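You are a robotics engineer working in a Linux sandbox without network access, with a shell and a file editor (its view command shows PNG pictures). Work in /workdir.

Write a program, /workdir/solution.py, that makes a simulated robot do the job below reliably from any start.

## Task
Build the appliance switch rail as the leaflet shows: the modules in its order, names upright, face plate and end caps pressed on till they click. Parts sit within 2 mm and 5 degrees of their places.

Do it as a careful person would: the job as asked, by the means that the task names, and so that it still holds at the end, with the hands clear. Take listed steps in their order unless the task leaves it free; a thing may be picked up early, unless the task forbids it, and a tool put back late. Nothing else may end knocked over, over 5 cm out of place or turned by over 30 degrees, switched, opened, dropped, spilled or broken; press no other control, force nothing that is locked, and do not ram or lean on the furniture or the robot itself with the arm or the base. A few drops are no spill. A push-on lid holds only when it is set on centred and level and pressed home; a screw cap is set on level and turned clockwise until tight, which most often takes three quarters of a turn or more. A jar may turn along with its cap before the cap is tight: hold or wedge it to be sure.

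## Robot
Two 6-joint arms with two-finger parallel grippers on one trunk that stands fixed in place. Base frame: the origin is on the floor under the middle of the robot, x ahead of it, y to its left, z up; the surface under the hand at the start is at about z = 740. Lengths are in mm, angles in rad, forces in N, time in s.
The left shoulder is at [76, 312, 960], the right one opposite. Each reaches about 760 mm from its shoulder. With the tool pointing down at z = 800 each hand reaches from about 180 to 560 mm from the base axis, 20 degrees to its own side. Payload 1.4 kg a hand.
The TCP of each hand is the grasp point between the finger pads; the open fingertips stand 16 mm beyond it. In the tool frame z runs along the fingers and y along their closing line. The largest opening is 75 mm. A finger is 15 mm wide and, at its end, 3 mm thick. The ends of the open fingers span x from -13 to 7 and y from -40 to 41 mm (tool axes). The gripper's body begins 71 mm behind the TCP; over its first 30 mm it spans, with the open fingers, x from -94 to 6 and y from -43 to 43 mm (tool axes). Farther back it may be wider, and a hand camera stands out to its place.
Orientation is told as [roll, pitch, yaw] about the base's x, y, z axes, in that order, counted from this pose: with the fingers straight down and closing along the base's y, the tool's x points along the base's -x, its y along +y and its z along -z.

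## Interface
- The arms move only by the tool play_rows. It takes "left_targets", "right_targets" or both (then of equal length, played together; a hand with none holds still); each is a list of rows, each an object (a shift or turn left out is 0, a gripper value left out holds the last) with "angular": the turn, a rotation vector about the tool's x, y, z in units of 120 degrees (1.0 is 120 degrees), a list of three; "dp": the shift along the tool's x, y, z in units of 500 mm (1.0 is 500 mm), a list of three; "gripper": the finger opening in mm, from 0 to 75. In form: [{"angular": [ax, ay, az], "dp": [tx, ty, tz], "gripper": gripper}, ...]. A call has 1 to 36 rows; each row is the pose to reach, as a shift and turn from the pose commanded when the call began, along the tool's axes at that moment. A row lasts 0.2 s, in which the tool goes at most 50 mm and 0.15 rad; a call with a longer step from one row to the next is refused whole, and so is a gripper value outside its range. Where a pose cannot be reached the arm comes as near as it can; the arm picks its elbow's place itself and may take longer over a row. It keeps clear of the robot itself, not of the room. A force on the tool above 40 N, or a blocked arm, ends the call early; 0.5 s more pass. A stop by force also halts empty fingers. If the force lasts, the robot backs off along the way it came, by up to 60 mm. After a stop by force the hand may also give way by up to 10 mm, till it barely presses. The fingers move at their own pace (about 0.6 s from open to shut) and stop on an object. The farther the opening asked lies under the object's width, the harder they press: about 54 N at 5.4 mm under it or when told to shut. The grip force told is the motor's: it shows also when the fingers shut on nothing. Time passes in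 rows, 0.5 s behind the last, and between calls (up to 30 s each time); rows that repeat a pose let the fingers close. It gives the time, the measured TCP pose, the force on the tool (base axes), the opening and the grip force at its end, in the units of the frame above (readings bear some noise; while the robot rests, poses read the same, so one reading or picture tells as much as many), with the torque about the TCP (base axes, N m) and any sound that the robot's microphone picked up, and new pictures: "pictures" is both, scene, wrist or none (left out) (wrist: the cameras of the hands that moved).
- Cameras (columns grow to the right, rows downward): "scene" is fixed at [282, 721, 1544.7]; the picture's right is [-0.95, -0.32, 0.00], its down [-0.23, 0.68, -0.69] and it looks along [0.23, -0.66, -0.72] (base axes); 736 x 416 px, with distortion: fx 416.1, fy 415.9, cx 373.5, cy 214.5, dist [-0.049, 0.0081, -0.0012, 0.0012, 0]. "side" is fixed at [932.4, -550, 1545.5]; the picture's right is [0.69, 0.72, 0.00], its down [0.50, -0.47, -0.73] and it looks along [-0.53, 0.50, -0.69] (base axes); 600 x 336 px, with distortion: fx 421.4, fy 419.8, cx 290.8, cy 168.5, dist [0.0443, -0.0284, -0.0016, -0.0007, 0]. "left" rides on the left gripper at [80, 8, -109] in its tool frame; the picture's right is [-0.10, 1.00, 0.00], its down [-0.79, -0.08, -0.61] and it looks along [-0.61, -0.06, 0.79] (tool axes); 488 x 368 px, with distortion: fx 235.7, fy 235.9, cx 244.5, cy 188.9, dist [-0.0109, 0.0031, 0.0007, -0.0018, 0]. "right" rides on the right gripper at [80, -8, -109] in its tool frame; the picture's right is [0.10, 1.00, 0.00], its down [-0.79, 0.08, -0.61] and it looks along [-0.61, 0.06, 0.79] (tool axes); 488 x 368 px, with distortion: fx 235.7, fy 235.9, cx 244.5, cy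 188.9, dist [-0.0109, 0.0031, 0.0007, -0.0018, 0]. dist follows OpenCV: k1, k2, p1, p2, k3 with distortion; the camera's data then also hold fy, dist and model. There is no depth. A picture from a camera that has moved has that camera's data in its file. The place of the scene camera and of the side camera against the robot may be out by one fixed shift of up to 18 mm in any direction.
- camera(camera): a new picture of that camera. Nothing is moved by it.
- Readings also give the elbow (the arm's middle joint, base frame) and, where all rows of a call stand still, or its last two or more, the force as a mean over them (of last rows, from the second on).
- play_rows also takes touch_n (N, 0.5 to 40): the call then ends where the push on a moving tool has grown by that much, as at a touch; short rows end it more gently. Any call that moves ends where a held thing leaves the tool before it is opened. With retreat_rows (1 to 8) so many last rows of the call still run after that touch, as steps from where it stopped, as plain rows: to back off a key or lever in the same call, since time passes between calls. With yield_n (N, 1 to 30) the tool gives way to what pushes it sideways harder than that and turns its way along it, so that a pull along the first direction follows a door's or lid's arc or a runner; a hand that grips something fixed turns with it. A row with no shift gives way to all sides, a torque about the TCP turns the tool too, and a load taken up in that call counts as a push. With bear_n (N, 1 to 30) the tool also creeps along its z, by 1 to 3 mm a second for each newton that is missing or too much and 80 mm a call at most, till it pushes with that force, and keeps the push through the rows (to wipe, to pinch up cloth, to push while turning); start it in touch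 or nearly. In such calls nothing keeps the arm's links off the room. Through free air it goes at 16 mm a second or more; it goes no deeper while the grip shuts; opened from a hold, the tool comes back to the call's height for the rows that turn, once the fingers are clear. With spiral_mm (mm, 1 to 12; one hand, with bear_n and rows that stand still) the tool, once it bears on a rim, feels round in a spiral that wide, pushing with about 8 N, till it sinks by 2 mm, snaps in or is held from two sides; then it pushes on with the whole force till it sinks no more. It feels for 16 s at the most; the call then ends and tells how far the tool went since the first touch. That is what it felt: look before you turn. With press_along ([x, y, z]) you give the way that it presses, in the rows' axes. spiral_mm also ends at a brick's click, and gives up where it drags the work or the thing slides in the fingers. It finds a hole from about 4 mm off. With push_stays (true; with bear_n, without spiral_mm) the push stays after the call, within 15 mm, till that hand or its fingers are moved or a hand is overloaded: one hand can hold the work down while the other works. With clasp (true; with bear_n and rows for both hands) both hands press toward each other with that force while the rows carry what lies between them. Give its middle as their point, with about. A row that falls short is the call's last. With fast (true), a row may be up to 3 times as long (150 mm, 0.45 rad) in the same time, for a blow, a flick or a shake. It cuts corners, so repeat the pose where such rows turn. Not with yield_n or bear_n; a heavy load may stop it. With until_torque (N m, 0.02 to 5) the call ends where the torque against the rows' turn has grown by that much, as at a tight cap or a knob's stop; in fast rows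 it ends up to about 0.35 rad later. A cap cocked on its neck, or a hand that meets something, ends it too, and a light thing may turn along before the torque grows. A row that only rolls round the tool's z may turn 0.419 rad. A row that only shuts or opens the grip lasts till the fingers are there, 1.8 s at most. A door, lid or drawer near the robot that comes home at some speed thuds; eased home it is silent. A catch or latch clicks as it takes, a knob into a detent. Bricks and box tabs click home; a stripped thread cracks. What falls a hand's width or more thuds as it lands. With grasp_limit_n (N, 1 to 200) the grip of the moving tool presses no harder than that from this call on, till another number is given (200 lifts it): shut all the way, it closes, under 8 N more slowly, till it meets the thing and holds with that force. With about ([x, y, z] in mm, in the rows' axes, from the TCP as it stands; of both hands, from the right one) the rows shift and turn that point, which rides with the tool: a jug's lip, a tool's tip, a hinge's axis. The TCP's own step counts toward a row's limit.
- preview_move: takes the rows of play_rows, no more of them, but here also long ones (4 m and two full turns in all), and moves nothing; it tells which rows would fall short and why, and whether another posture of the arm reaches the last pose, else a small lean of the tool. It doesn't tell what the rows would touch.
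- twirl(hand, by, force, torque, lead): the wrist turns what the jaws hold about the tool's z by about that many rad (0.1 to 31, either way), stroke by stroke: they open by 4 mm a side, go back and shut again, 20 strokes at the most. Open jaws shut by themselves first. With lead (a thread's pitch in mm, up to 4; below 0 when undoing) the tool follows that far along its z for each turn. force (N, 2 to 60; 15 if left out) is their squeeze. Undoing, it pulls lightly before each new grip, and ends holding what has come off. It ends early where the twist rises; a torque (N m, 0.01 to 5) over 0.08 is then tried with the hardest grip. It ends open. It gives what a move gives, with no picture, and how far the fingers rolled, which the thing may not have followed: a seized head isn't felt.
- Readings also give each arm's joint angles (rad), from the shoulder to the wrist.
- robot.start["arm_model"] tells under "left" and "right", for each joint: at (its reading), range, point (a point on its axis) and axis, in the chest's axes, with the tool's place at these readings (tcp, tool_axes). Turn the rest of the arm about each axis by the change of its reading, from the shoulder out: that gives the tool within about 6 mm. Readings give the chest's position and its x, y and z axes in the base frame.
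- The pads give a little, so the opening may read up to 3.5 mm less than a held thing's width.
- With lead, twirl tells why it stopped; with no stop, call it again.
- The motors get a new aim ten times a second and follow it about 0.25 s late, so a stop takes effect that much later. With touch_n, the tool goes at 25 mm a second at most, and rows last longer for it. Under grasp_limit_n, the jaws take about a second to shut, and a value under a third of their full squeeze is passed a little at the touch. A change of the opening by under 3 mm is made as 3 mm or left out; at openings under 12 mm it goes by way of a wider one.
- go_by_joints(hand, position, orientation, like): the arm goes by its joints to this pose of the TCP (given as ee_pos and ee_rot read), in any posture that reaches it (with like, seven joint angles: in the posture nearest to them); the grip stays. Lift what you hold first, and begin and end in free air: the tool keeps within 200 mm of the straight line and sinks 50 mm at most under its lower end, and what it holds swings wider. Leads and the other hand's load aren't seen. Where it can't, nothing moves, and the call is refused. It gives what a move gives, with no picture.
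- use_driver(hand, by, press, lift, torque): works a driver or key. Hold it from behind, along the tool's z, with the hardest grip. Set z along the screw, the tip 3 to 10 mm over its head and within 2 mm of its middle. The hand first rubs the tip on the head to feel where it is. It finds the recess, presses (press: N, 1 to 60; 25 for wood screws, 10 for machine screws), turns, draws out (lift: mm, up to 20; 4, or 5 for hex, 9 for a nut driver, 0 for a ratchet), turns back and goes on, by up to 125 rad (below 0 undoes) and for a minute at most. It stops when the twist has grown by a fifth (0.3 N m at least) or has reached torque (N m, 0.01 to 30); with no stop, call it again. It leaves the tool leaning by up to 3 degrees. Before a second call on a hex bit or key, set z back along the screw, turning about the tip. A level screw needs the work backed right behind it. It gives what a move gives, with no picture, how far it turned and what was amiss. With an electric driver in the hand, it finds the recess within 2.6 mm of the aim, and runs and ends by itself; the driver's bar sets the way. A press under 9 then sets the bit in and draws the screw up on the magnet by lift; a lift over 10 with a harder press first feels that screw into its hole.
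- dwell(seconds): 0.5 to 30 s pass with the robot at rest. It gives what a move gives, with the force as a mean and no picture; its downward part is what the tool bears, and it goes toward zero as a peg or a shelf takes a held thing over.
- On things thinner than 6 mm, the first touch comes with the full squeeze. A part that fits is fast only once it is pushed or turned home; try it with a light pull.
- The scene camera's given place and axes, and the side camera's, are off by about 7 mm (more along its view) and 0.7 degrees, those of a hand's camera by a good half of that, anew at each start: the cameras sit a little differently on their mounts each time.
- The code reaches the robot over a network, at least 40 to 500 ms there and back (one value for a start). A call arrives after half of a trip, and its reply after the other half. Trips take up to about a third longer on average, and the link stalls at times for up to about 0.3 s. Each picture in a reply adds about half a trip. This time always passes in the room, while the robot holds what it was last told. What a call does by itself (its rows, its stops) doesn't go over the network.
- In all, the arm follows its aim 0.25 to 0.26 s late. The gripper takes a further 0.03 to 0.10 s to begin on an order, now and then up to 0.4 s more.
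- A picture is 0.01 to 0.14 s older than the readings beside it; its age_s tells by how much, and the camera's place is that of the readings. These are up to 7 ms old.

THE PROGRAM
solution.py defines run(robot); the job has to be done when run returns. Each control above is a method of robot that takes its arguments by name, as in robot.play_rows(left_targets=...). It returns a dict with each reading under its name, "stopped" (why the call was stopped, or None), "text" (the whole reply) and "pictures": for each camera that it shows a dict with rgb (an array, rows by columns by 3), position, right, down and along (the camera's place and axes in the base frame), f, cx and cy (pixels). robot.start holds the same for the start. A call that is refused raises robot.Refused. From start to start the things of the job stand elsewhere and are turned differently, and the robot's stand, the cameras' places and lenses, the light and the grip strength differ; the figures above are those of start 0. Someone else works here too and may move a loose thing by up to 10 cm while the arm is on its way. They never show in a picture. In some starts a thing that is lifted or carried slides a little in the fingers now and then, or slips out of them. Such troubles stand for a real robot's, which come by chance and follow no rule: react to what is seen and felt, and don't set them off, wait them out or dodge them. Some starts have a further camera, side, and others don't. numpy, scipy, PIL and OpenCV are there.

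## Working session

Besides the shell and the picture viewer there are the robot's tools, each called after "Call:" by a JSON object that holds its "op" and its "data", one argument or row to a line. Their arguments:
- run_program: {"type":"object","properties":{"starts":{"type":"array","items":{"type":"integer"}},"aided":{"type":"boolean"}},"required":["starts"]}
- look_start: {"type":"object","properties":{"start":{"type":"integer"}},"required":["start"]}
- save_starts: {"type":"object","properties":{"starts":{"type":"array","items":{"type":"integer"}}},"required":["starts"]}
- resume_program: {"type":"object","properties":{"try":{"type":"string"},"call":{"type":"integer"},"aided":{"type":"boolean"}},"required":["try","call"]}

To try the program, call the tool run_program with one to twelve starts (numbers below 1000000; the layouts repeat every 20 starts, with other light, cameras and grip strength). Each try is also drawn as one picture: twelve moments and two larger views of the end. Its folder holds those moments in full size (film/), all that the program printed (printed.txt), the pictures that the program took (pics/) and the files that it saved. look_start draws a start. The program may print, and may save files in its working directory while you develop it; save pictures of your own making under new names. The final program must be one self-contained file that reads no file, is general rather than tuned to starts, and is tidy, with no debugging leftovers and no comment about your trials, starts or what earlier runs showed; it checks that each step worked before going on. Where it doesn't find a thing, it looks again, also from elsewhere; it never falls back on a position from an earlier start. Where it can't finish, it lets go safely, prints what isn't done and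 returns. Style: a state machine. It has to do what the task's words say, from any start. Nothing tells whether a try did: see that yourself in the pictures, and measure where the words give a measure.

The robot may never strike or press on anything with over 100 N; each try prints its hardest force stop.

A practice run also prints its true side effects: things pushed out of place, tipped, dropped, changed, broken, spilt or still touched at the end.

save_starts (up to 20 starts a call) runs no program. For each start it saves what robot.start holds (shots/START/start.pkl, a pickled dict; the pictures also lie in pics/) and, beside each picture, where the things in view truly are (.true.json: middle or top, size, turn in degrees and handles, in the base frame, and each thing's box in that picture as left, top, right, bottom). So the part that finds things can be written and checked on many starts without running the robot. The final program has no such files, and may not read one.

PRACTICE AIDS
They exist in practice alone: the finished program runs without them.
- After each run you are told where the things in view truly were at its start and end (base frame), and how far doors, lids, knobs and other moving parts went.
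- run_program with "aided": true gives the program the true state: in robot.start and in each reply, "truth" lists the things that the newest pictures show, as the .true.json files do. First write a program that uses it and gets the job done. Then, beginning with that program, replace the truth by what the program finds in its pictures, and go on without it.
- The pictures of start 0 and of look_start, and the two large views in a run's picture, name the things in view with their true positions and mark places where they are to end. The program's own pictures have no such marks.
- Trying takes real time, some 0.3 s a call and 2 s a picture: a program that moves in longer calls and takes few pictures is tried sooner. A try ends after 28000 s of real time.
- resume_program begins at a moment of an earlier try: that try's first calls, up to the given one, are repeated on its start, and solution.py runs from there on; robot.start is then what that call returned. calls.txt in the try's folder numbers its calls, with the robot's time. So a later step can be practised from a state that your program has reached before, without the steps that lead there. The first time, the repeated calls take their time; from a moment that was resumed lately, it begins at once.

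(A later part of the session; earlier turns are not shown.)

```bash
cd /workdir && cat src/c_view.py src/d_belief.py
```

```text
# --------------------------------------------------------------------------- pictures

# Outline of the left hand's shut fingers as its camera sees them, in the tool frame.
FINGER_OUTLINE = np.array([
    [(5.8, -25.3, -57.8), (6.2, -24.8, -52.9), (6.0, -7.45, -11.1), (6.1, -1.8, 19.2),
     (1.6, -0.3, 16.85), (-5.25, -0.1, 16.2), (-18.1, -0.2, 2.55), (-54.7, -2.4, -40.55)],
    [(3.9, 24.95, -65.2), (5.95, 23.3, -48.9), (6.0, 7.4, -11.0), (6.0, 2.55, 15.7),
     (5.1, 0.35, 16.65), (-4.9, 0.15, 16.05), (-17.1, 0.2, 2.9), (-45.9, 2.05, -29.45)]])
FINGER_TIP = np.array([0.5, 0.0, 16.3])
RANDOM = np.random.default_rng(0)


def finger_outlines(side, opening):
    outlines = FINGER_OUTLINE + np.array([-Y, Y])[:, None] * opening / 2
    return outlines * (1, 1 if side == "left" else -1, 1)


def twisted(twists, points):
    """The points moved by each of the twists."""
    turned = np.array([rotation(twist[3:]).T for twist in twists], np.float32)
    return points.astype(np.float32) @ turned + twists[:, None, :3].astype(np.float32)


def climb(score, cov, tries):
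    """The twist of the best score, from ever narrower random draws with the covariance cov."""
    root = np.linalg.cholesky(cov + 1e-10 * np.eye(6))
    best = np.zeros((1, 6))
    for width, count, keep in ((1.4, tries, 16), (0.45, tries // 2, 6), (0.15, tries // 4, 1)):
        draws = np.r_[best, best[np.arange(count) % len(best)] + width * RANDOM.standard_normal((count, 6))]
        best = draws[np.argsort(0.002 * (draws ** 2).sum(1) - score(draws @ root.T))[:keep]]
    return root @ best[0]


def direction_of(normal):
    return np.round(np.arctan2(normal[:, 1], normal[:, 0]) * 8 / np.pi).astype(int) % 8


def edge_strengths(image):
    """Edge strength from 0 to 1 for eight directions of the edge's normal."""
    smooth = cv2.GaussianBlur(image, (0, 0), 0.8)
    gx, gy = cv2.Sobel(smooth, -1, 1, 0) / 8, cv2.Sobel(smooth, -1, 0, 1) / 8
    slopes = np.array([np.linalg.norm(gx * np.cos(a) + gy * np.sin(a), axis=2) for a in np.arange(8) * np.pi / 8], np.float32)
    strengths = np.maximum(slopes - 1.2 * np.roll(slopes, 4, 0), 0)
    return strengths / (strengths + 4)


def hsv(rgb):
    """Hue in degrees, saturation and value from 0 to 1."""
    rgb = np.asarray(rgb, np.float32)
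    return np.moveaxis(cv2.cvtColor(rgb.reshape(1, -1, 3) / 255, cv2.COLOR_RGB2HSV).reshape(rgb.shape), -1, 0)


class View:
    """One picture with its camera model. T is the camera's pose."""

    def __init__(self, picture):
        self.rgb = picture["rgb"]
        self.height, self.width = self.rgb.shape[:2]
        self.focal = np.array([picture["f"], picture.get("fy", picture["f"])])
        self.centre = np.array([picture["cx"], picture["cy"]]) - 0.5
        self.dist = np.array(picture.get("dist", np.zeros(5)), float)
        u, _, vt = np.linalg.svd(np.array([picture["right"], picture["down"], picture["along"]]).T)
        self.T = pose(picture["position"], u @ vt)
        self.image = cv2.GaussianBlur(12 * np.sqrt(self.rgb.astype(np.float32) + 6), (0, 0), 0.6)
        self.mask = np.zeros((self.height, self.width), np.uint8)
        self.maps = None
        wooden = self.wood() > 0.9
        self.wood_colour = np.percentile(self.rgb[wooden], 60, axis=0) if wooden.sum() > 2000 else None

    def pixels(self, points):
        """Pixels of points given in the camera frame."""
        depth = np.maximum(points[..., 2], 1e-3)
        x, y = np.clip(points[..., 0] / depth, -2, 2), np.clip(points[..., 1] / depth, -2, 2)
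        k1, k2, p1, p2 = self.dist[:4].tolist()
        r2 = x * x + y * y
        radial = 1 + k1 * r2 + k2 * r2 * r2
        bent = np.stack([x * radial + 2 * p1 * x * y + p2 * (r2 + 2 * x * x),
                         y * radial + 2 * p2 * x * y + p1 * (r2 + 2 * y * y)], -1)
        return bent * self.focal + self.centre

    def project(self, points):
        return self.pixels(carry(inverse(self.T), points))

    def cells(self, points):
        """Rows and columns of the pixels nearest to points given in the camera frame."""
        uv = self.pixels(points).round().astype(int)
        return np.clip(uv[..., 1], 0, self.height - 1), np.clip(uv[..., 0], 0, self.width - 1)

    def sample(self, uv, image=None):
        uv = uv.astype(np.float32)
        image = self.image if image is None else image
        return cv2.remap(image, uv[..., 0], uv[..., 1], cv2.INTER_LINEAR, borderMode=cv2.BORDER_REPLICATE)

    def clear(self, uv):
        """Which pixels lie in the picture and aren't hidden by the gripper."""
        u, v = uv[..., 0], uv[..., 1]
        inside = (u > 3) & (u < self.width - 4) & (v > 3) & (v < self.height - 4)
        return inside & (self.mask[(v * inside).astype(int), (u * inside).astype(int)] == 0)

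    def hide_gripper(self, outlines, mount):
        fingers = self.pixels(carry(inverse(mount), outlines))
        for uv in fingers:
            polygon = np.r_[uv, [(uv[-1, 0], self.height), (uv[0, 0], self.height)]]
            cv2.fillPoly(self.mask, [polygon.round().astype(np.int32)], 1)
        self.mask[int(fingers[:, 0, 1].min()) - 8:] = 1
        self.mask = cv2.dilate(self.mask, np.ones((7, 7), np.uint8))

    def visible(self, part, parts):
        """Indices of the part's edge points that this camera can see."""
        shape, T = part.shape, part.world
        eye = carry(inverse(T), self.T[:3, 3])
        rays = eye - shape.points
        facing = np.einsum("nkj,nj->nk", shape.normals, rays).max(1) > 0.08 * np.linalg.norm(rays, axis=1)
        local = carry(inverse(self.T) @ T, shape.points)
        index = np.flatnonzero(facing & (local[:, 2] > 30) & self.clear(self.pixels(local)))
        for other in parts:
            if not len(index):
                break
            M = inverse(other.world) @ T
            points = carry(M, shape.points[index])
            rays = carry(M, eye) - points
            share = np.clip(((other.shape.centre - points) * rays).sum(1) / (rays * rays).sum(1), 0, 1)
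            near = np.linalg.norm(points + share[:, None] * rays - other.shape.centre, axis=1) < other.shape.radius + 1
            if not near.any():
                continue
            points, rays = points[near, None], rays[near, None] + 1e-9
            shrink, start = (0.3, 0.0) if other is part else (-0.5, 0.005)
            a = (other.shape.boxes[:, 0] + shrink - points) / rays
            b = (other.shape.boxes[:, 1] - shrink - points) / rays
            enter, leave = np.minimum(a, b).max(2), np.maximum(a, b).min(2)
            near[near] = ((enter < leave) & (leave > start) & (enter < 1) & ((enter > start) | (other is not part))).any(1)
            index = index[~near]
        return index

    def edges(self, M, points, along):
        """Camera points, pixels, pixel normals and pixels per mm of edges in the frame M."""
        local = carry(M, points)
        uv = self.pixels(local)
        tangent = (self.pixels(local + 0.1 * along @ M[:3, :3].T) - uv) * 10
        scale = np.maximum(np.linalg.norm(tangent, axis=1), 1e-9)
        return local, uv, np.c_[-tangent[:, 1], tangent[:, 0]] / scale[:, None], scale

    def find_edges(self, uv, normal, spread):
        """Offset along the normal and weight of the best edge near each pixel."""
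        reach = int(2 * spread + 1.5)
        steps = np.arange(-reach - 0.5, reach + 0.6, 0.5)
        line = uv[:, None] + steps[:, None] * normal[:, None]
        tangent = np.c_[normal[:, 1], -normal[:, 0]][:, None]
        profile = sum(self.sample(line + k * tangent) for k in (-1, 0, 1)) / 3
        slope = np.linalg.norm(profile[:, 2:] - profile[:, :-2], axis=2)
        before, at, after, steps = slope[:, :-2], slope[:, 1:-1], slope[:, 2:], steps[2:-2]
        score = (at >= before) * (at > after) * at / (at + 12) * np.exp(-steps ** 2 / (2 * spread ** 2))
        best = np.arange(len(uv)), score.argmax(1)
        a, b, c = before[best], at[best], after[best]
        offset = steps[best[1]] + 0.5 * np.clip(0.5 * (a - c) / np.minimum(a - 2 * b + c, -1e-6), -1, 1)
        return offset, np.clip((b - 3) / 10, 0, 1) * (score[best] > 0)

    def pull(self, local, normal):
        """How the pixels move along their normals with a twist of the points about the camera."""
        depth = local[:, 2:]
        linear = self.focal[0] * np.c_[normal, -(normal * local[:, :2]).sum(1, keepdims=True) / depth] / depth
        return np.c_[linear, np.cross(local, linear)]

    def edge_maps(self):
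        if self.maps is None:
            self.maps = np.array([cv2.GaussianBlur(np.where(self.mask > 0, np.float32(0.15), strength), (0, 0), 0.8)
                                  for strength in edge_strengths(self.image)])
        return self.maps

    def wood(self):
        """How much each pixel looks like the board's wood, from 0 to 1."""
        hue, saturation, _ = hsv(cv2.GaussianBlur(self.rgb, (0, 0), 1.0))
        return np.clip((saturation - 0.2) / 0.12, 0, 1) * np.clip((14 - np.abs(hue - 29)) / 5, 0, 1)

    def flatten(self, T, half, step, image):
        """An image as it lies on the xy plane of T, rows along x, and which of its cells are in view."""
        xs, ys = (np.arange(-h, h + 1e-6, step) for h in half)
        uv = self.project(carry(T, np.stack(np.broadcast_arrays(xs[:, None], ys[None], 0.0), -1)))
        return self.sample(uv, image), self.clear(uv)

    def search(self, chosen, parts, cov, tries):
        """The twist of the chosen parts about the camera, drawn from cov, that fits the edges best."""
        found = []
        for part in chosen:
            index = self.visible(part, parts)
            if len(index):
                found.append(self.edges(inverse(self.T) @ part.world, part.shape.points[index], part.shape.along[index]))
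        if sum(len(local) for local, *_ in found) < 12:
            return np.zeros(6)
        local, _, normal, scale = (np.concatenate(column) for column in zip(*found))
        some = np.random.default_rng(0).permutation(len(local))[:260]
        local, weight, direction = local[some], np.minimum(scale[some], 2), direction_of(normal[some])
        maps = self.edge_maps()

        def score(twists):
            return maps[(direction, *self.cells(twisted(twists, local)))] @ weight / weight.sum()

        return climb(score, cov, tries)

    def search_wood(self, board, cov, tries):
        """The twist of the board about the camera that lays its outline where the wood ends."""
        M = inverse(self.T) @ board.T
        top = np.flatnonzero((board.shape.points[:, 2] == 0) & (carry(M, board.shape.points)[:, 2] > 60))[::2]
        points, outward = board.shape.points[top], board.shape.normals[top, 1]
        near = ((inverse(M)[:3, 3] - points) * outward).sum(1) > 0
        inner, outer = carry(M, points - 5 * outward), carry(M, points + 5 * outward - np.outer(near, BOARD_THICK * Z))
        wood = np.where(self.mask > 0, 0.4, cv2.GaussianBlur(self.wood(), (0, 0), 1.5))
        wood[[0, -1]] = wood[:, [0, -1]] = 0.4
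        return climb(lambda twists: (wood[self.cells(twisted(twists, inner))] - wood[self.cells(twisted(twists, outer))]).mean(1), cov, tries)


def fit_mount(view, side, opening, nominal):
    """The camera's true pose in the tool frame, from the outline of the fingers in its picture."""
    points, along, inward = [], [], []
    for outline, sign in zip(finger_outlines(side, opening), (1, -1) if side == "left" else (-1, 1)):
        for a, b, count in zip(outline, outline[1:], (5, 14, 10, 1, 4, 8, 12)):
            for share in (np.arange(count) + 0.5) / count:
                points.append(a + (b - a) * share)
                along.append((b - a) / np.linalg.norm(b - a))
                inward.append(sign)
    points, along = np.array(points), np.array(along)
    local, _, normal, _ = view.edges(inverse(nominal), points, along)
    shifts = np.array(np.meshgrid(*[np.arange(-8, 8.1)] * 3)).reshape(3, -1).T
    uv = view.pixels(local + shifts[:, None])
    grey = cv2.GaussianBlur(view.image.sum(2), (0, 0), 1.0)
    contrast = (view.sample(uv - 1.5 * normal, grey) - view.sample(uv + 1.5 * normal, grey)) * inward
    mount = nominal @ pose(-shifts[(contrast / (np.abs(contrast) + 40)).sum(1).argmax()])
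    prior = np.diag(1 / np.array([3, 3, 3, 0.004, 0.004, 0.004]) ** 2)
    for spread in (3, 2, 2, 1.5, 1.2, 1, 1):
        local, uv, normal, _ = view.edges(inverse(mount), points, along)
        offset, weight = view.find_edges(uv, normal, spread)
        weight = 3 * weight / (1 + (2 * offset / spread) ** 2)
        J = -view.pull(local, normal)
        away = to_twist(inverse(nominal) @ mount)
        mount = mount @ from_twist(np.linalg.solve(prior + (J.T * weight) @ J, J.T @ (weight * offset) - prior @ away))
    return mount


# --------------------------------------------------------------------------- the filter

POOR_MATCH = 0.65
# Errors of an arm's readings: joint offsets, joint flex, base shift, fixed and passing twist of the tool.
ERROR_SPREAD = np.r_[0.02, 0.03, 0.05, 0.07, 0.05, 0.05, [0.04] * 6, [5.0] * 6, [0.01] * 3, [1.3] * 3, [0.004] * 3]
JOLT_SPREAD = np.r_[np.zeros(21), [3.0] * 3, [0.012] * 3]


def spread6(flat, high, tip, spin):
    """Covariance of a part's pose: mm sideways, mm up, degrees of tipping, degrees about z."""
    return np.diag(np.r_[flat, flat, high, np.radians([tip, tip, spin])] ** 2)


def in_grip(part, across, slide, rock, swing):
    """Covariance of a held part: between the pads it mostly slides toward the fingertips and swings."""
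    M = adjoint(inverse(part.T))
    return M @ np.diag(np.r_[0.5 * slide, across, slide, np.radians([rock, swing, rock])] ** 2) @ M.T


def nudged(part):
    """Covariance of a part that has slid in the fingers or been pushed a little."""
    return in_grip(part, 0.3, 4.0, 0.5, 6.0) if part.holder else spread6(2.5, 0, 0, np.degrees(2 / part.shape.radius))


def mean_match(parts):
    weights = np.sqrt([part.seen for part in parts])
    return weights @ [part.match for part in parts] / weights.sum() if weights.any() else 1.0


class Belief:
    """Joint Kalman filter over the reading errors of the arms and the poses of the parts."""

    def __init__(self):
        self.cov = np.zeros((0, 0))
        self.rows = {}
        self.parts = []

    def enter(self, thing, cov):
        """Takes a thing in, or forgets what was known about it."""
        if thing not in self.rows:
            self.rows[thing] = slice(len(self.cov), len(self.cov) + len(cov))
            self.cov = np.pad(self.cov, (0, len(cov)))
            if isinstance(thing, Part):
                self.parts.append(thing)
        rows = self.rows[thing]
        self.cov[rows], self.cov[:, rows] = 0, 0
        self.cov[rows, rows] = cov

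    def forget(self, part):
        self.enter(part, np.eye(6))
        self.parts.remove(part)

    def anchor(self, board, arms, flat, spin):
        """Lets the board define the room's frame; the doubt about its place goes to both arms alike."""
        self.enter(board, spread6(0.1, 0.3, 0.02, 0.01))
        common = np.zeros((len(self.cov), 3))
        for arm in arms:
            first = self.rows[arm].start
            common[first, 2] = arm.axes[0, 2]
            common[first + 12:first + 15] = np.c_[X, Y, np.cross(Z, arm.pivots[0] - board.T[:3, 3])]
        self.cov += common @ np.diag([flat ** 2, flat ** 2, np.radians(spin) ** 2]) @ common.T

    def attach(self, part, base, T):
        """From now on the part rides on its base, near the pose T there."""
        part.base, part.T = base, T
        self.enter(part, spread6(0.3, 0.2, 0.05, np.degrees(0.3 / part.shape.radius)))

    def loosen(self, thing, cov):
        self.cov[self.rows[thing], self.rows[thing]] += cov

    def fade(self, arm, keep, noise):
        """Lets the passing share of an arm's error decay while the arm moves."""
        rows = slice(self.rows[arm].stop - 6, self.rows[arm].stop)
        arm.error[-6:] *= keep
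        self.cov[rows] *= keep
        self.cov[:, rows] *= keep
        self.cov[rows, rows] += noise

    def correct(self, step):
        for thing, rows in self.rows.items():
            thing.correct(step[rows])

    def snapshot(self):
        states = [(thing.T, thing.seen, thing.match) if isinstance(thing, Part) else thing.error.copy() for thing in self.rows]
        return self.cov.copy(), states

    def restore(self, snapshot):
        self.cov = snapshot[0].copy()
        for thing, state in zip(self.rows, snapshot[1]):
            if isinstance(thing, Part):
                thing.T, thing.seen, thing.match = state
            else:
                thing.correct(state - thing.error)

    def observe(self, arm, view, firm=()):
        """Fits the picture. Where the fit is poor, it tries again with more freedom and keeps the best."""
        parts = [part for part in self.parts if part.holder in (None, arm)]
        scene = [part for part in parts if not part.holder]
        before = self.snapshot()
        self.update(arm, view, parts)
        best, kept = mean_match(parts), self.snapshot()
        poor = [part for part in parts if part.seen > 40 and part.match < POOR_MATCH and part not in firm
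                and part.kind not in ("board", "trough") and not part.base]
        retries = [(0.01, {part: nudged(part) for part in poor})] if poor else []
        if mean_match(scene) < (0.88 if len(scene) == 1 else 0.78):
            retries += [(0.02, {arm: np.diag(JOLT_SPREAD ** 2)}), (0.04, {arm: np.diag((0.25 * ERROR_SPREAD) ** 2)})]
        for margin, freedom in retries:
            self.restore(before)
            for thing, cov in freedom.items():
                self.loosen(thing, cov)
            self.update(arm, view, parts)
            if mean_match(parts) > best + margin:
                best, kept = mean_match(parts), self.snapshot()
        self.restore(kept)
        view.T = arm.camera

    def doubt(self, part):
        """Roughly how far, in mm, the part's edges may lie from where they are thought to be."""
        variance = np.diag(self.cov)[self.rows[part]]
        return np.sqrt(variance[:3].max() + variance[3:].max() * part.shape.radius ** 2)

    def align(self, arm, view, thing, search, narrowing=1.0):
        """Moves an arm's or a part's estimate to where a search of the picture puts it, and returns the step."""
        view.T, own = arm.camera, self.rows[thing]
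        J = -arm.camera_jacobian() if thing is arm else adjoint(inverse(view.T) @ thing.world)
        cov = J @ self.cov[own, own] @ J.T
        twist = search(cov * narrowing ** 2, 6000 if np.trace(cov[3:, 3:]) > 0.025 ** 2 else 1200)
        step = np.zeros(len(self.cov))
        step[own] = self.cov[own, own] @ J.T @ np.linalg.solve(cov + 1e-10 * np.eye(6), twist)
        self.correct(step)
        return step

    def update(self, arm, view, parts):
        """One filter step with a picture of the arm's camera: coarse searches, then a fit to the edges."""
        rows, prior = self.rows[arm], np.linalg.inv(self.cov)
        vague = [part for part in parts if self.doubt(part) > (1.5 if part.holder else 2.5) and not part.base]
        known = [part for part in parts if not part.holder and (part.base or part) not in vague]
        if len(parts) == 1:
            total = self.align(arm, view, arm, partial(view.search_wood, parts[0]))
            total += self.align(arm, view, arm, partial(view.search, known, parts), 0.2)
        else:
            total = self.align(arm, view, arm, partial(view.search, known, parts))
        for thing in vague:
            riders = [part for part in parts if (part.base or part) is thing]
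            total += self.align(arm, view, thing, partial(view.search, riders, parts))
        for stage, spread in enumerate((2.5, 2.0, 1.6, 1.3, 1.1, 1.1) if len(parts) > 1 else (4, 4, 3, 2.5, 2, 1.6, 1.3, 1.1)):
            view.T = arm.camera
            if stage % 2 == 0:
                shown = [(part, view.visible(part, parts)) for part in parts]
            found = []
            for part, index in shown:
                part.seen, part.match = len(index), 0.0
                if len(index):
                    points = part.shape.points[index]
                    _, uv, normal, scale = view.edges(inverse(view.T) @ part.world, points, part.shape.along[index])
                    offset, weight = view.find_edges(uv, normal, spread)
                    part.match = np.mean((np.abs(offset) < 1) & (weight > 0.1))
                    found.append((part, points, uv + offset[:, None] * normal, normal, weight * np.minimum(scale / 1.5, 1)))
            for _ in range(2):
                information, gradient = prior.copy(), -prior @ total
                to_camera, camera_jacobian = inverse(arm.camera), arm.camera_jacobian()
                for part, points, target, normal, weight in found:
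                    M = to_camera @ part.world
                    local = carry(M, points)
                    miss = ((target - view.pixels(local)) * normal).sum(1)
                    weight = 0.7 * weight / (1 + (2 * miss / spread) ** 2)
                    pull = view.pull(local, normal)
                    chain = np.zeros((6, len(prior)))
                    chain[:, self.rows[part]] = adjoint(M)
                    if part.base:
                        chain[:, self.rows[part.base]] = adjoint(to_camera @ part.base.T)
                    if part.holder is not arm:
                        chain[:, rows] = -camera_jacobian
                    information += chain.T @ ((pull.T * weight) @ pull) @ chain
                    gradient += chain.T @ (pull.T @ (weight * miss))
                step = np.linalg.solve(information, gradient)
                total += step
                self.correct(step)
        cov = np.linalg.inv(information)
        self.cov = (cov + cov.T) / 2
```

```bash
cd /workdir && cat src/e_arm.py src/f_find.py; cat lf3.py
```

```text
# --------------------------------------------------------------------------- the arms

JOINTS = [0, 1, 3, 4, 5, 6]
STIFFNESS = np.array([80, 80, 80, 10, 10, 10]) * 1000.0
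FRICTION_LAG = np.array([3.5, 17, 12, 8, 8, 7]) / 1000
BACKLASH = np.array([0.003, 0, 0, 0, 0, 0])
FLEX = np.array([0.1, 0.1, 0.04, 0.05, 0.12, 0.08])
STRAIGHTEST_ELBOW, EASY = 0.3, 0.6


class Trouble(Exception):
    """A step didn't work."""


class Lost(Trouble):
    def __init__(self, part):
        super().__init__(f"the {part.name} isn't where it was")
        self.part = part


class Arm:
    """One arm, steered in joint space with allowance for its soft, sticky joints."""

    def __init__(self, robot, side, belief):
        self.robot, self.side, self.belief = robot, side, belief
        self.sign = 1 if side == "left" else -1
        model, chest = robot.start["arm_model"][side], np.array(robot.start["chest position"])
        self.zero = np.array(model["at"])[JOINTS]
        self.limits = np.array(model["range"])[JOINTS].T
        self.pivots = np.array(model["point"])[JOINTS] + chest
        axes = np.array(model["axis"])[JOINTS]
        self.axes = axes / np.linalg.norm(axes, axis=1, keepdims=True)
        u, _, vt = np.linalg.svd(np.array(model["tool_axes"]).T)
        self.zero_tool = pose(np.array(model["tcp"]) + chest, u @ vt)
        self.error = np.zeros(len(ERROR_SPREAD))
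        belief.enter(self, np.diag(ERROR_SPREAD ** 2))
        self.sag, self.lag = np.zeros(6), FRICTION_LAG.copy()
        self.held, self.adrift, self.clicked = None, True, False
        self.q = np.array(robot.start[side + "_joint angles"])[JOINTS]
        self.ordered, self.slack = self.q, np.zeros(6)
        self.read(robot.start)
        self.ordered, self.last_look = self.q, self.tool
        view = View(robot.start["pictures"][side])
        self.mount = fit_mount(view, side, self.opening, inverse(self.reading) @ view.T)

    def forward(self, q):
        """Pose of the tool and its Jacobian in the base frame."""
        T, axes, pivots = np.eye(4), [], []
        for axis, pivot, angle in zip(self.axes, self.pivots, q - self.zero):
            axes.append(T[:3, :3] @ axis)
            pivots.append(carry(T, pivot))
            R = rotation(axis * angle)
            T = T @ pose(pivot - R @ pivot, R)
        T = T @ self.zero_tool
        return T, np.hstack([np.cross(axes, T[:3, 3] - np.array(pivots)), axes]).T

    def solve(self, T, q, low=-np.inf, high=np.inf):
        """Joint angles near q and within bounds for a pose of the model, and the distance that remains."""
        scale = np.array([1, 1, 1, 200, 200, 200])
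        q = np.clip(q, low, high)
        for _ in range(60):
            now, J = self.forward(q)
            miss = np.r_[T[:3, 3] - now[:3, 3], rotvec_of(T[:3, :3] @ now[:3, :3].T)] * scale
            J = J * scale[:, None]
            step = np.linalg.solve(J.T @ J + 20 * np.eye(6), J.T @ miss)
            J = J * ~((q <= low) & (step < 0) | (q >= high) & (step > 0))
            step = np.linalg.solve(J.T @ J + 20 * np.eye(6), J.T @ miss)
            if np.abs(step).max() < 2e-5:
                break
            q = np.clip(q + step * min(1, 0.3 / np.abs(step).max()), low, high)
        return q, np.linalg.norm(miss)

    def joints_for(self, T, q):
        """Joint readings at which the unloaded tool truly has the pose T, and the distance that remains."""
        offsets, base, tool = self.error[:6], self.error[12:15], self.error[15:21] + self.error[21:]
        low, high = self.limits[0] + 0.04, self.limits[1] - 0.04
        low[2] = STRAIGHTEST_ELBOW
        q, miss = self.solve(pose(-base) @ T @ inverse(from_twist(tool)), q + offsets, low + offsets, high + offsets)
        return q - offsets, miss

    def ease(self, T):
        """How far a pose is from a straight elbow and from the joints' stops; 0 if it is out of reach."""
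        q, miss = self.joints_for(T, self.zero)
        return 0.0 if miss > 0.5 else min(q[2], 0.1 + 4 * np.abs(self.limits - q).min())

    def eased(self, T):
        """The pose T, leaning outward as far as is needed to reach it with ease."""
        outward = (T[:3, 3] - self.pivots[0]) * (1, 1, 0)
        axis = np.cross(outward / np.linalg.norm(outward), Z)
        best = 0.0, T
        for lean in range(0, 40, 3):
            leaning = about(T[:3, 3], turn(axis, lean)) @ T
            ease = self.ease(leaning)
            if ease > EASY:
                return leaning
            if ease > best[0] + 0.05:
                best = ease, leaning
        return best[1]

    def correct(self, step):
        self.error += step
        self.locate()

    def locate(self):
        self.links = self.q - self.slack - (FLEX + self.error[6:12]) * self.load
        T, self.jacobian = self.forward(self.links + self.error[:6])
        self.tool = pose(self.error[12:15]) @ T @ from_twist(self.error[15:21] + self.error[21:])

    @property
    def camera(self):
        return self.tool @ self.mount

    def camera_jacobian(self):
        """Twist of the camera in its own frame for a change of each error term."""
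        to_tool = adjoint(pose(R=self.tool[:3, :3].T))
        joints = to_tool @ self.jacobian
        return adjoint(inverse(self.mount)) @ np.hstack([joints, -joints * self.load, to_tool[:, :3], np.eye(6), np.eye(6)])

    def read(self, reply):
        roll, pitch, yaw = np.degrees(reply[self.side + "_ee_rot"])
        self.reading = pose(reply[self.side + "_ee_pos"]) @ turn(Z, yaw) @ turn(Y, pitch) @ turn(X, roll) @ DOWN
        self.q = self.solve(self.reading, np.array(reply[self.side + "_joint angles"])[JOINTS])[0]
        stretch = self.ordered - self.q - self.sag
        self.load = stretch - np.clip(stretch, -self.lag, self.lag)
        self.opening = reply[self.side + "_grip_width"]
        self.force = np.array(reply[self.side + "_ft_force"])
        self.reply = reply
        self.clicked |= any(line.startswith("heard") and ("snap" in line or "click" in line) for line in reply["text"].split("\n"))
        self.locate()

    def play(self, orders, grip=None, **options):
        """Sends joint orders as rows."""
        steps = [self.ordered]
        for order in orders:
            distance, angle = gap(self.forward(steps[-1])[0], self.forward(order)[0])
            count = int(max(distance / 45, angle / 8)) + 1
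            steps.extend(np.linspace(steps[-1], order, count + 1)[1:])
        for first in range(1, len(steps), 36):
            chunk, origin = steps[first:first + 36], inverse(self.forward(self.ordered)[0])
            twists = [to_twist(origin @ self.forward(order)[0]) for order in chunk]
            rows = [{"dp": list(t[:3] / 500), "angular": list(t[3:] / np.radians(120))} for t in twists]
            if grip is not None:
                rows = [dict(row, gripper=float(grip)) for row in rows]
            reply = self.robot.play_rows(**{self.side + "_targets": rows}, **options)
            for order in chunk:
                q = np.clip(self.q, order - self.sag - self.lag, order - self.sag + self.lag)
                self.q, self.slack = q, np.clip(self.slack + q - self.q, -BACKLASH, BACKLASH)
            self.ordered = chunk[-1]
            self.read(reply)
            if reply["stopped"]:
                self.ordered, self.adrift = self.q, True
                self.read(reply)
                raise Trouble(f"the {self.side} arm was stopped: {reply['stopped']}")

    def follow(self, poses, forces=None, grip=None, **options):
        """Leads the tool through true poses, one a row, pushing with the given forces."""
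        links, orders = self.links, []
        lead = np.clip((self.ordered - self.q - self.sag) / self.lag, -1, 1)
        slack = self.slack
        for k, T in enumerate(poses):
            previous, (links, miss) = links, self.joints_for(T, links)
            if miss > 25:
                raise Trouble(f"the {self.side} hand can't reach {T[:3, 3].round()}")
            lead = np.clip(lead + (links - previous) / (0.1 * self.lag), -1, 1)
            slack = np.clip(slack + (links - previous) * 10, -BACKLASH, BACKLASH)
            q = links + slack
            orders.append(q + self.sag + lead * self.lag)
            if forces is not None:
                orders[-1] += (1 + FLEX) * (self.forward(q)[1].T @ forces[k]) / STIFFNESS
        self.play(orders, grip, **options)
        if forces is None and not self.adrift:
            miss = np.clip(q - self.q, -0.02, 0.02) * (np.abs(lead) > 0.9)
            self.sag += 0.4 * miss
            self.lag = np.clip(self.lag + 0.15 * miss * lead, 0.4 * FRICTION_LAG, 2 * FRICTION_LAG)

    def move(self, *waypoints, pace=35.0, grip=None, **options):
        """Moves through free air along straight lines and eases into the last pose."""
        poses, start = [], self.tool
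        for T in waypoints:
            distance, angle = gap(start, T)
            length = max(distance / pace, angle / min(6.5, pace / 3), 0.5)
            shares = np.arange(1, int(length) + 2) / (int(length) + 1)
            if T is waypoints[-1]:
                last = 1 - 1 / len(shares)
                shares = np.r_[shares[:-1], 1 - (1 - last) * np.array([0.4, 0.12, 0.02, 0])]
            poses += [blend(start, T, share) for share in shares]
            start = T
        self.follow(poses, grip=grip, **options)

    def grip(self, opening, **options):
        self.play([self.ordered] * 3, opening, **options)

    def bear(self, force):
        """Presses straight down with a force."""
        aim, before = self.forward(self.ordered)[0], self.force[2]
        reply = self.robot.play_rows(**{self.side + "_targets": [{"dp": [0.0, 0.0, 0.0]}] * 10},
                                     bear_n=force, press_along=list(aim[:3, :3].T @ -Z))
        height = self.reading[2, 3]
        self.read(reply)
        J = self.forward(self.q)[1]
        stiffness = np.linalg.inv((J / STIFFNESS) @ J.T)[2, 2]
        crept = height - self.reading[2, 3] + (self.force[2] - before) / stiffness
        self.ordered = self.q if reply["stopped"] else self.solve(shift(z=-crept) @ aim, self.ordered)[0]
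        self.read(reply)
        self.adrift = True

    def settle(self):
        """After a press the robot's aim is known only roughly; a move by the joints sets it anew."""
        if self.adrift:
            reply = self.robot.go_by_joints(hand=self.side, position=self.reply[self.side + "_ee_pos"],
                                            orientation=self.reply[self.side + "_ee_rot"],
                                            like=self.reply[self.side + "_joint angles"])
            self.ordered, self.adrift = self.q, False
            self.read(reply)

    def snap(self):
        view = View(self.robot.camera(camera=self.side)["pictures"][self.side])
        view.hide_gripper(finger_outlines(self.side, self.opening), self.mount)
        view.T = self.camera
        return view

    def look(self, touching=False):
        """Takes a picture and brings the filter up to date with it."""
        view = self.snap()
        distance, angle = gap(self.last_look, self.tool)
        keep = np.exp(-distance / 200 - angle / 50 - (0.5 if touching else 0.06))
        self.belief.fade(self, keep, np.diag(ERROR_SPREAD[-6:] ** 2) * (1 - keep ** 2))
        self.locate()
        for part in self.belief.parts:
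            if part.holder:
                self.belief.loosen(part, in_grip(part, 0.05, 0.12, 0.1, 0.4))
            elif part.kind != "board" and not part.base:
                self.belief.loosen(part, spread6(0.08, 0, 0, np.degrees(0.05 / part.shape.radius)))
        self.belief.observe(self, view, [self.held] if touching else [])
        self.last_look = self.tool
        return view


# --------------------------------------------------------------------------- finding things


def find_board(view):
    """The board's pose from a fixed camera, and how well its outline fits, from 0 to 1."""
    step, half, band = 5.0, (500.0, 800.0), 20.0
    best = 0.0, None
    wood = view.wood()
    xs, ys = (np.abs(np.arange(-h - band, h + band + 1, step)) - h for h in BOARD_HALF)
    beyond = np.maximum(xs[:, None], ys[None])
    inner, outer = (beyond < 0) & (beyond >= -band), beyond > 0
    template = (inner / inner.sum() - outer / outer.sum()).astype(np.float32)
    for yaw in np.arange(-90, 90, 1.0):
        plane = shift(500, 0, BOARD_Z) @ turn(Z, yaw)
        flat, shown = view.flatten(plane, half, step, wood)
        _, fit, _, (column, row) = cv2.minMaxLoc(cv2.matchTemplate(flat * shown, template, cv2.TM_CCORR))
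        if fit > best[0]:
            best = fit, plane @ shift(*(np.array([row, column]) * step + BOARD_HALF + band - half))
    return best


# Colours as log(red / green), log(blue / green) and a share of log(green), against pale grey.
TINTS = {"red": (1.07, -0.2, -0.4), "yellow": (0.2, -1.0, -0.05), "green": (-0.58, -0.64, -0.18),
         "blue": (-0.3, 0.55, -0.24), "pale": (0.02, -0.03, 0.0), "dark": (0.0, 0.02, -0.27),
         "wood": (0.13, -0.23, -0.04), "brown": (0.17, -0.24, -0.4)}


def tint(rgb):
    red, green, blue = np.moveaxis(np.log(np.asarray(rgb, np.float32) + 3), -1, 0)
    return np.stack([red - green, blue - green, 0.3 * green], -1)


def colours_at(view, points):
    return view.sample(view.project(points)[None], view.rgb)[0].astype(float)


def colour_of(view, part, parts):
    """Name of the colour that the part's faces have in the picture; the board's wood sets the white."""
    index, shape = view.visible(part, parts), part.shape
    rays = carry(inverse(part.world), view.T[:3, 3]) - shape.points[index]
    normals = shape.normals[index]
    facing = np.einsum("nkj,nj->nk", normals, rays) > 0.3 * np.linalg.norm(rays, axis=1, keepdims=True)
    if part.kind == "cap":
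        facing &= normals[..., 2] > 0.9
    inside = (shape.points[index, None] - 2.5 * normals[:, ::-1])[facing]
    if len(inside) < 10 or view.wood_colour is None:
        return None
    seen = tint(np.median(colours_at(view, carry(part.world, inside)), axis=0)) - tint(view.wood_colour) + TINTS["wood"]
    name = min(TINTS, key=lambda name: np.linalg.norm(seen - TINTS[name]))
    # The black caps gleam on top, and the pale modules are dark in the shade.
    return {("cap", "pale"): "dark", ("module", "dark"): "pale"}.get((part.kind, name), name)


def likely_places(view, shape, rest, plane, half, count):
    """Poses on a patch of the plane in which the shape's top outline fits the picture, best first."""
    step, pad = 1.5, int(shape.radius / 3) + 1
    points, along = carry(rest, shape.points), shape.along @ rest[:3, :3].T
    top = ((shape.normals @ rest[2, :3]).max(1) > 0.9) & (np.abs(along[:, 2]) < 0.2)
    top &= points[:, 2] > points[top, 2].max() - 7
    some = np.random.default_rng(0).permutation(np.flatnonzero(top))[:100]
    points, along = points[some], along[some]
    flat, shown = view.flatten(plane @ shift(z=np.median(points[:, 2])), half, step, view.image)
    maps = [cv2.dilate(np.where(shown, strength, np.float32(0.1)), np.ones((3, 3)))[::2, ::2] for strength in edge_strengths(flat)]
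    rows, columns = maps[0].shape
    maps = np.pad(np.array(maps), ((0, 0), (pad, pad), (pad, pad)), constant_values=0.1)
    best, best_yaw = np.zeros((2, rows, columns), np.float32)
    turned = 180 if np.allclose(rest[:3, :3], np.diag(np.diag(rest)[:3])) else 360
    for yaw in np.arange(-turned / 2, turned / 2, np.degrees(3 / shape.radius)):
        R = turn(Z, yaw)[:3, :3]
        cells = np.round((points @ R.T)[:, :2] / (2 * step)).astype(int) + pad
        directions = direction_of((along @ R.T)[:, :2] * (1, -1))
        fit = sum(maps[k, row:row + rows, column:column + columns] for k, (row, column) in zip(directions, cells))
        best_yaw[fit > best] = yaw
        best = np.maximum(best, fit)
    peaks = np.argwhere(best == cv2.dilate(best, np.ones((3, 3))))
    peaks = peaks[np.argsort(-best[tuple(peaks.T)])[:count]]
    return [plane @ shift(*(peak * 2 * step - half)) @ turn(Z, best_yaw[tuple(peak)]) @ rest for peak in peaks]


def fit_part(view, part, parts, high):
    """Shifts the part till its edges fit the picture, and returns how well they do, from 0 to 1."""
    M = adjoint(inverse(view.T) @ pose(carry(part.T, part.shape.centre)))
    cov = M @ spread6(2.0, high, 0.1, np.degrees(2.5 / part.shape.radius)) @ M.T
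    part.T = view.T @ from_twist(view.search([part], parts, cov, 300)) @ inverse(view.T) @ part.T
    index = view.visible(part, parts)
    if len(index) < 0.25 * len(part.shape.points):
        return 0.0
    _, uv, normal, _ = view.edges(inverse(view.T) @ part.T, part.shape.points[index], part.shape.along[index])
    offset, weight = view.find_edges(uv, normal, 1.1)
    good = weight * (np.abs(offset) < 1)
    if part.shape.radius < 100:
        return good.mean()
    stretch = np.digitize(part.shape.points[index, 1], (-100, 100))
    return np.mean([(good[stretch == k].sum() + 1) / ((stretch == k).sum() + 4) for k in range(3)])


def overlap(a, b, margin):
    """Whether two parts, seen from above, come within the margin of each other."""
    rectangles = []
    for part in (a, b):
        centre, (width, length), angle = cv2.minAreaRect(carry(part.world, part.shape.points)[:, :2].astype(np.float32))
        rectangles.append((centre, (width + margin, length + margin), angle))
    return cv2.rotatedRectangleIntersection(*rectangles)[0] != cv2.INTERSECT_NONE


def candidates(view, kind, rest, plane, half, parts, high):
    """Parts of this kind that the picture may show on a patch of the plane, each with its match."""
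    found = []
    for T in likely_places(view, SHAPES[kind], rest, plane, half, 10 if kind in LONG else 60):
        part = Part(kind, T)
        if not any(overlap(part, other, 8 if other.kind in LONG else -6) for other in parts):
            part.match = fit_part(view, part, parts + [part], high)
            if part.match > 0.4:
                part.colour = colour_of(view, part, parts + [part])
                found.append(part)
    return found


def gland_side(views, trough):
    """1 if the black gland is at the trough's +y end, else -1."""
    darkness = []
    for end in (1, -1):
        points = carry(trough.T, [(x, end * y, 20) for x in (-3, 0, 3) for y in (156, 160, 164)])
        shown = [view for view in views if view.clear(view.project(points)).all()]
        darkness.append(np.median([np.median(colours_at(view, points)) for view in shown]))
    return 1 if darkness[0] < darkness[1] else -1


def upside_down(view, module):
    """Whether a coloured module shows its white window, which belongs above the name, on its -x side."""
    def whiteness(side):
        points = [(side * x, y, MODULE_HIGH) for x in (8.5, 9.5, 10.5) for y in (-3, -1, 1, 3)]
        return np.median(colours_at(view, carry(module.T, points)).min(1))

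    return whiteness(-1) > 1.25 * whiteness(1)


def read_leaflet(view):
    """What goes into each slot, from the gland on, by the drawing from above; None if it isn't seen."""
    rgb = cv2.GaussianBlur(view.rgb, (0, 0), 1.0)
    shade = tint(rgb) - tint(cv2.morphologyEx(cv2.GaussianBlur(rgb, (0, 0), 1.5), cv2.MORPH_CLOSE, np.ones((31, 31))))
    ink = -shade[..., 2] / 0.3
    smooth = cv2.GaussianBlur(ink, (0, 0), 2.0)
    blots = np.argwhere((smooth == cv2.dilate(smooth, np.ones((7, 7)))) & (smooth > 0.6) & (view.mask == 0))[:, ::-1]
    hues = np.array([TINTS[name][:2] for name in COLOURS])
    hues /= np.linalg.norm(hues, axis=1, keepdims=True)
    black = [(x, y) for x in (-12, 0, 12) for y in (CAP_Y, -CAP_Y)]
    paper = [(x, y) for x in (-47, 47) for y in np.linspace(-CAP_Y, CAP_Y, 9)]
    best = 0.15, None
    for (a, b), perspective in product(permutations(blots, 2), (-0.06, -0.03, 0, 0.03, 0.06)):
        if not 55 < np.linalg.norm(a - b) < 170:
            continue

        def at(image, points):
            x, y = np.transpose(points) / CAP_Y
            y, half = (y + perspective) / (1 + perspective * y), (a - b) / 2
            return view.sample(((a + b) / 2 + np.outer(y, half) + np.outer(x, (half[1], -half[0])))[None], image)[0]

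        gland, beyond = at(ink, [(0, 161), (0, -168)])
        if at(ink, black).min() < 0.5 or at(ink, paper).max() > 0.3 or gland < beyond + 0.3:
            continue
        strength = at(shade, [(0, y) for y in SLOT_Y])[:, :2] @ hues.T
        slots = dict(zip(strength.argmax(0), COLOURS))
        clarity = strength.max(0).min() - np.abs(np.delete(strength, list(slots), 0)).max()
        if len(slots) == 4 and clarity > best[0]:
            best = clarity, [slots.get(slot, "pale") for slot in range(8)]
    return best[1]
import pickle,time,collections,sys
from rail import *
def drawing():
    """How dark the leaflet draws the rail from above, and the map from mm to this picture's pixels."""
    x, y = np.meshgrid(np.arange(-48, 49.0, 3), np.arange(-180, 190.0, 3), indexing="ij")
    body = (np.abs(x) < 26) & (np.abs(y) < 151)
    ink = 0.45 * body + 0.55 * (body & (np.abs(y) > 126)) + (np.abs(x) < 8) * (np.abs(y - 161) < 10)
    return cv2.GaussianBlur(ink.astype(np.float32), (0, 0), 1.0), np.array([[0, 3, -48], [3, 0, -180], [0, 0, 1.0]])
def mapped(H, points):
    return cv2.perspectiveTransform(np.array([points], float), H)
def rl(view,info):
    rgb = cv2.GaussianBlur(view.rgb, (0, 0), 1.0)
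    shade = tint(rgb) - tint(cv2.morphologyEx(cv2.GaussianBlur(rgb, (0, 0), 1.5), cv2.MORPH_CLOSE, np.ones((31, 31))))
    ink = -shade[..., 2] / 0.3
    smooth = cv2.GaussianBlur(ink, (0, 0), 2.0)
    blots = np.argwhere((smooth == cv2.dilate(smooth, np.ones((7, 7)))) & (smooth > 0.6) & (view.mask == 0))[:, ::-1]
    template, to_mm = drawing()
    border = [(x, y) for x in (-45, 45) for y in np.linspace(-170, 170, 11)]
    best = 0.0, None
    for a, b in permutations(blots, 2):
        half = (a - b) / (2 * CAP_Y)
        H = np.r_[np.c_[(half[1], -half[0]), half, (a + b) / 2], [Z]]
        if 55 < np.linalg.norm(a - b) < 170 and np.median(view.sample(mapped(H, border), ink)) < 0.1 and view.sample(mapped(H, [(0,y) for y in SLOT_Y]), ink).min() > 0.2:
            info['n']=info.get('n',0)+1
            try:
                fit, H = cv2.findTransformECC(template, ink, (H @ to_mm).astype(np.float32), cv2.MOTION_HOMOGRAPHY, (3, 30, 1e-4), None, 1)
            except cv2.error:
                continue
            H = H @ np.linalg.inv(to_mm)
            if fit > best[0] and view.clear(mapped(H, border)).all():
                best = fit, H
    fit,H=best
    if H is None:return None
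    hues = np.array([TINTS[name][:2] for name in COLOURS])
    hues /= np.linalg.norm(hues, axis=1, keepdims=True)
    strength = view.sample(mapped(H,[(0, y) for y in SLOT_Y]),shade)[0][:, :2] @ hues.T
    slots = dict(zip(strength.argmax(0), COLOURS))
    clarity = strength.max(0).min() - np.abs(np.delete(strength, list(slots), 0)).max()
    g,be=view.sample(mapped(H,[(0,161),(0,-161)]),ink)[0]
    info.update(fit=fit,clarity=clarity,gland=g-be,size=np.linalg.norm(np.diff(mapped(H,[(0,138),(0,-138)])[0],axis=0)))
    return [slots.get(slot, "pale") for slot in range(8)]
out=[]
for f,v in pickle.load(open('tmp/leaf.pkl','rb')):
    info={};t=time.process_time();r=rl(v,info);info['t']=time.process_time()-t
    k='none' if r is None else 'ok' if r==['red','pale','blue','pale','yellow','pale','green','pale'] else 'BAD'
    out.append((f,k,v.T[2,2]>-0.15 and v.T[0,2]>.95,info))
pickle.dump(out,open('tmp/lf3.pkl','wb'))
print(collections.Counter((k,l) for f,k,l,i in out),max(i['t'] for *_,i in out))
def show(L):
    for f,k,l,i in L:print(f[5:],k,l,' '.join(f'{a} {b:.3f}' for a,b in i.items()))
show(sorted([o for o in out if o[1]=='BAD'],key=lambda o:-o[3]['fit'])[:8]);print()
show(sorted([o for o in out if o[1]=='ok' and o[2]],key=lambda o:o[3]['fit'])[:6]);print()
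show(sorted([o for o in out if o[1]=='ok' and o[2]],key=lambda o:o[3]['clarity'])[:4]);print()
show([o for o in out if o[1]!='ok' and o[2]][:10])
```

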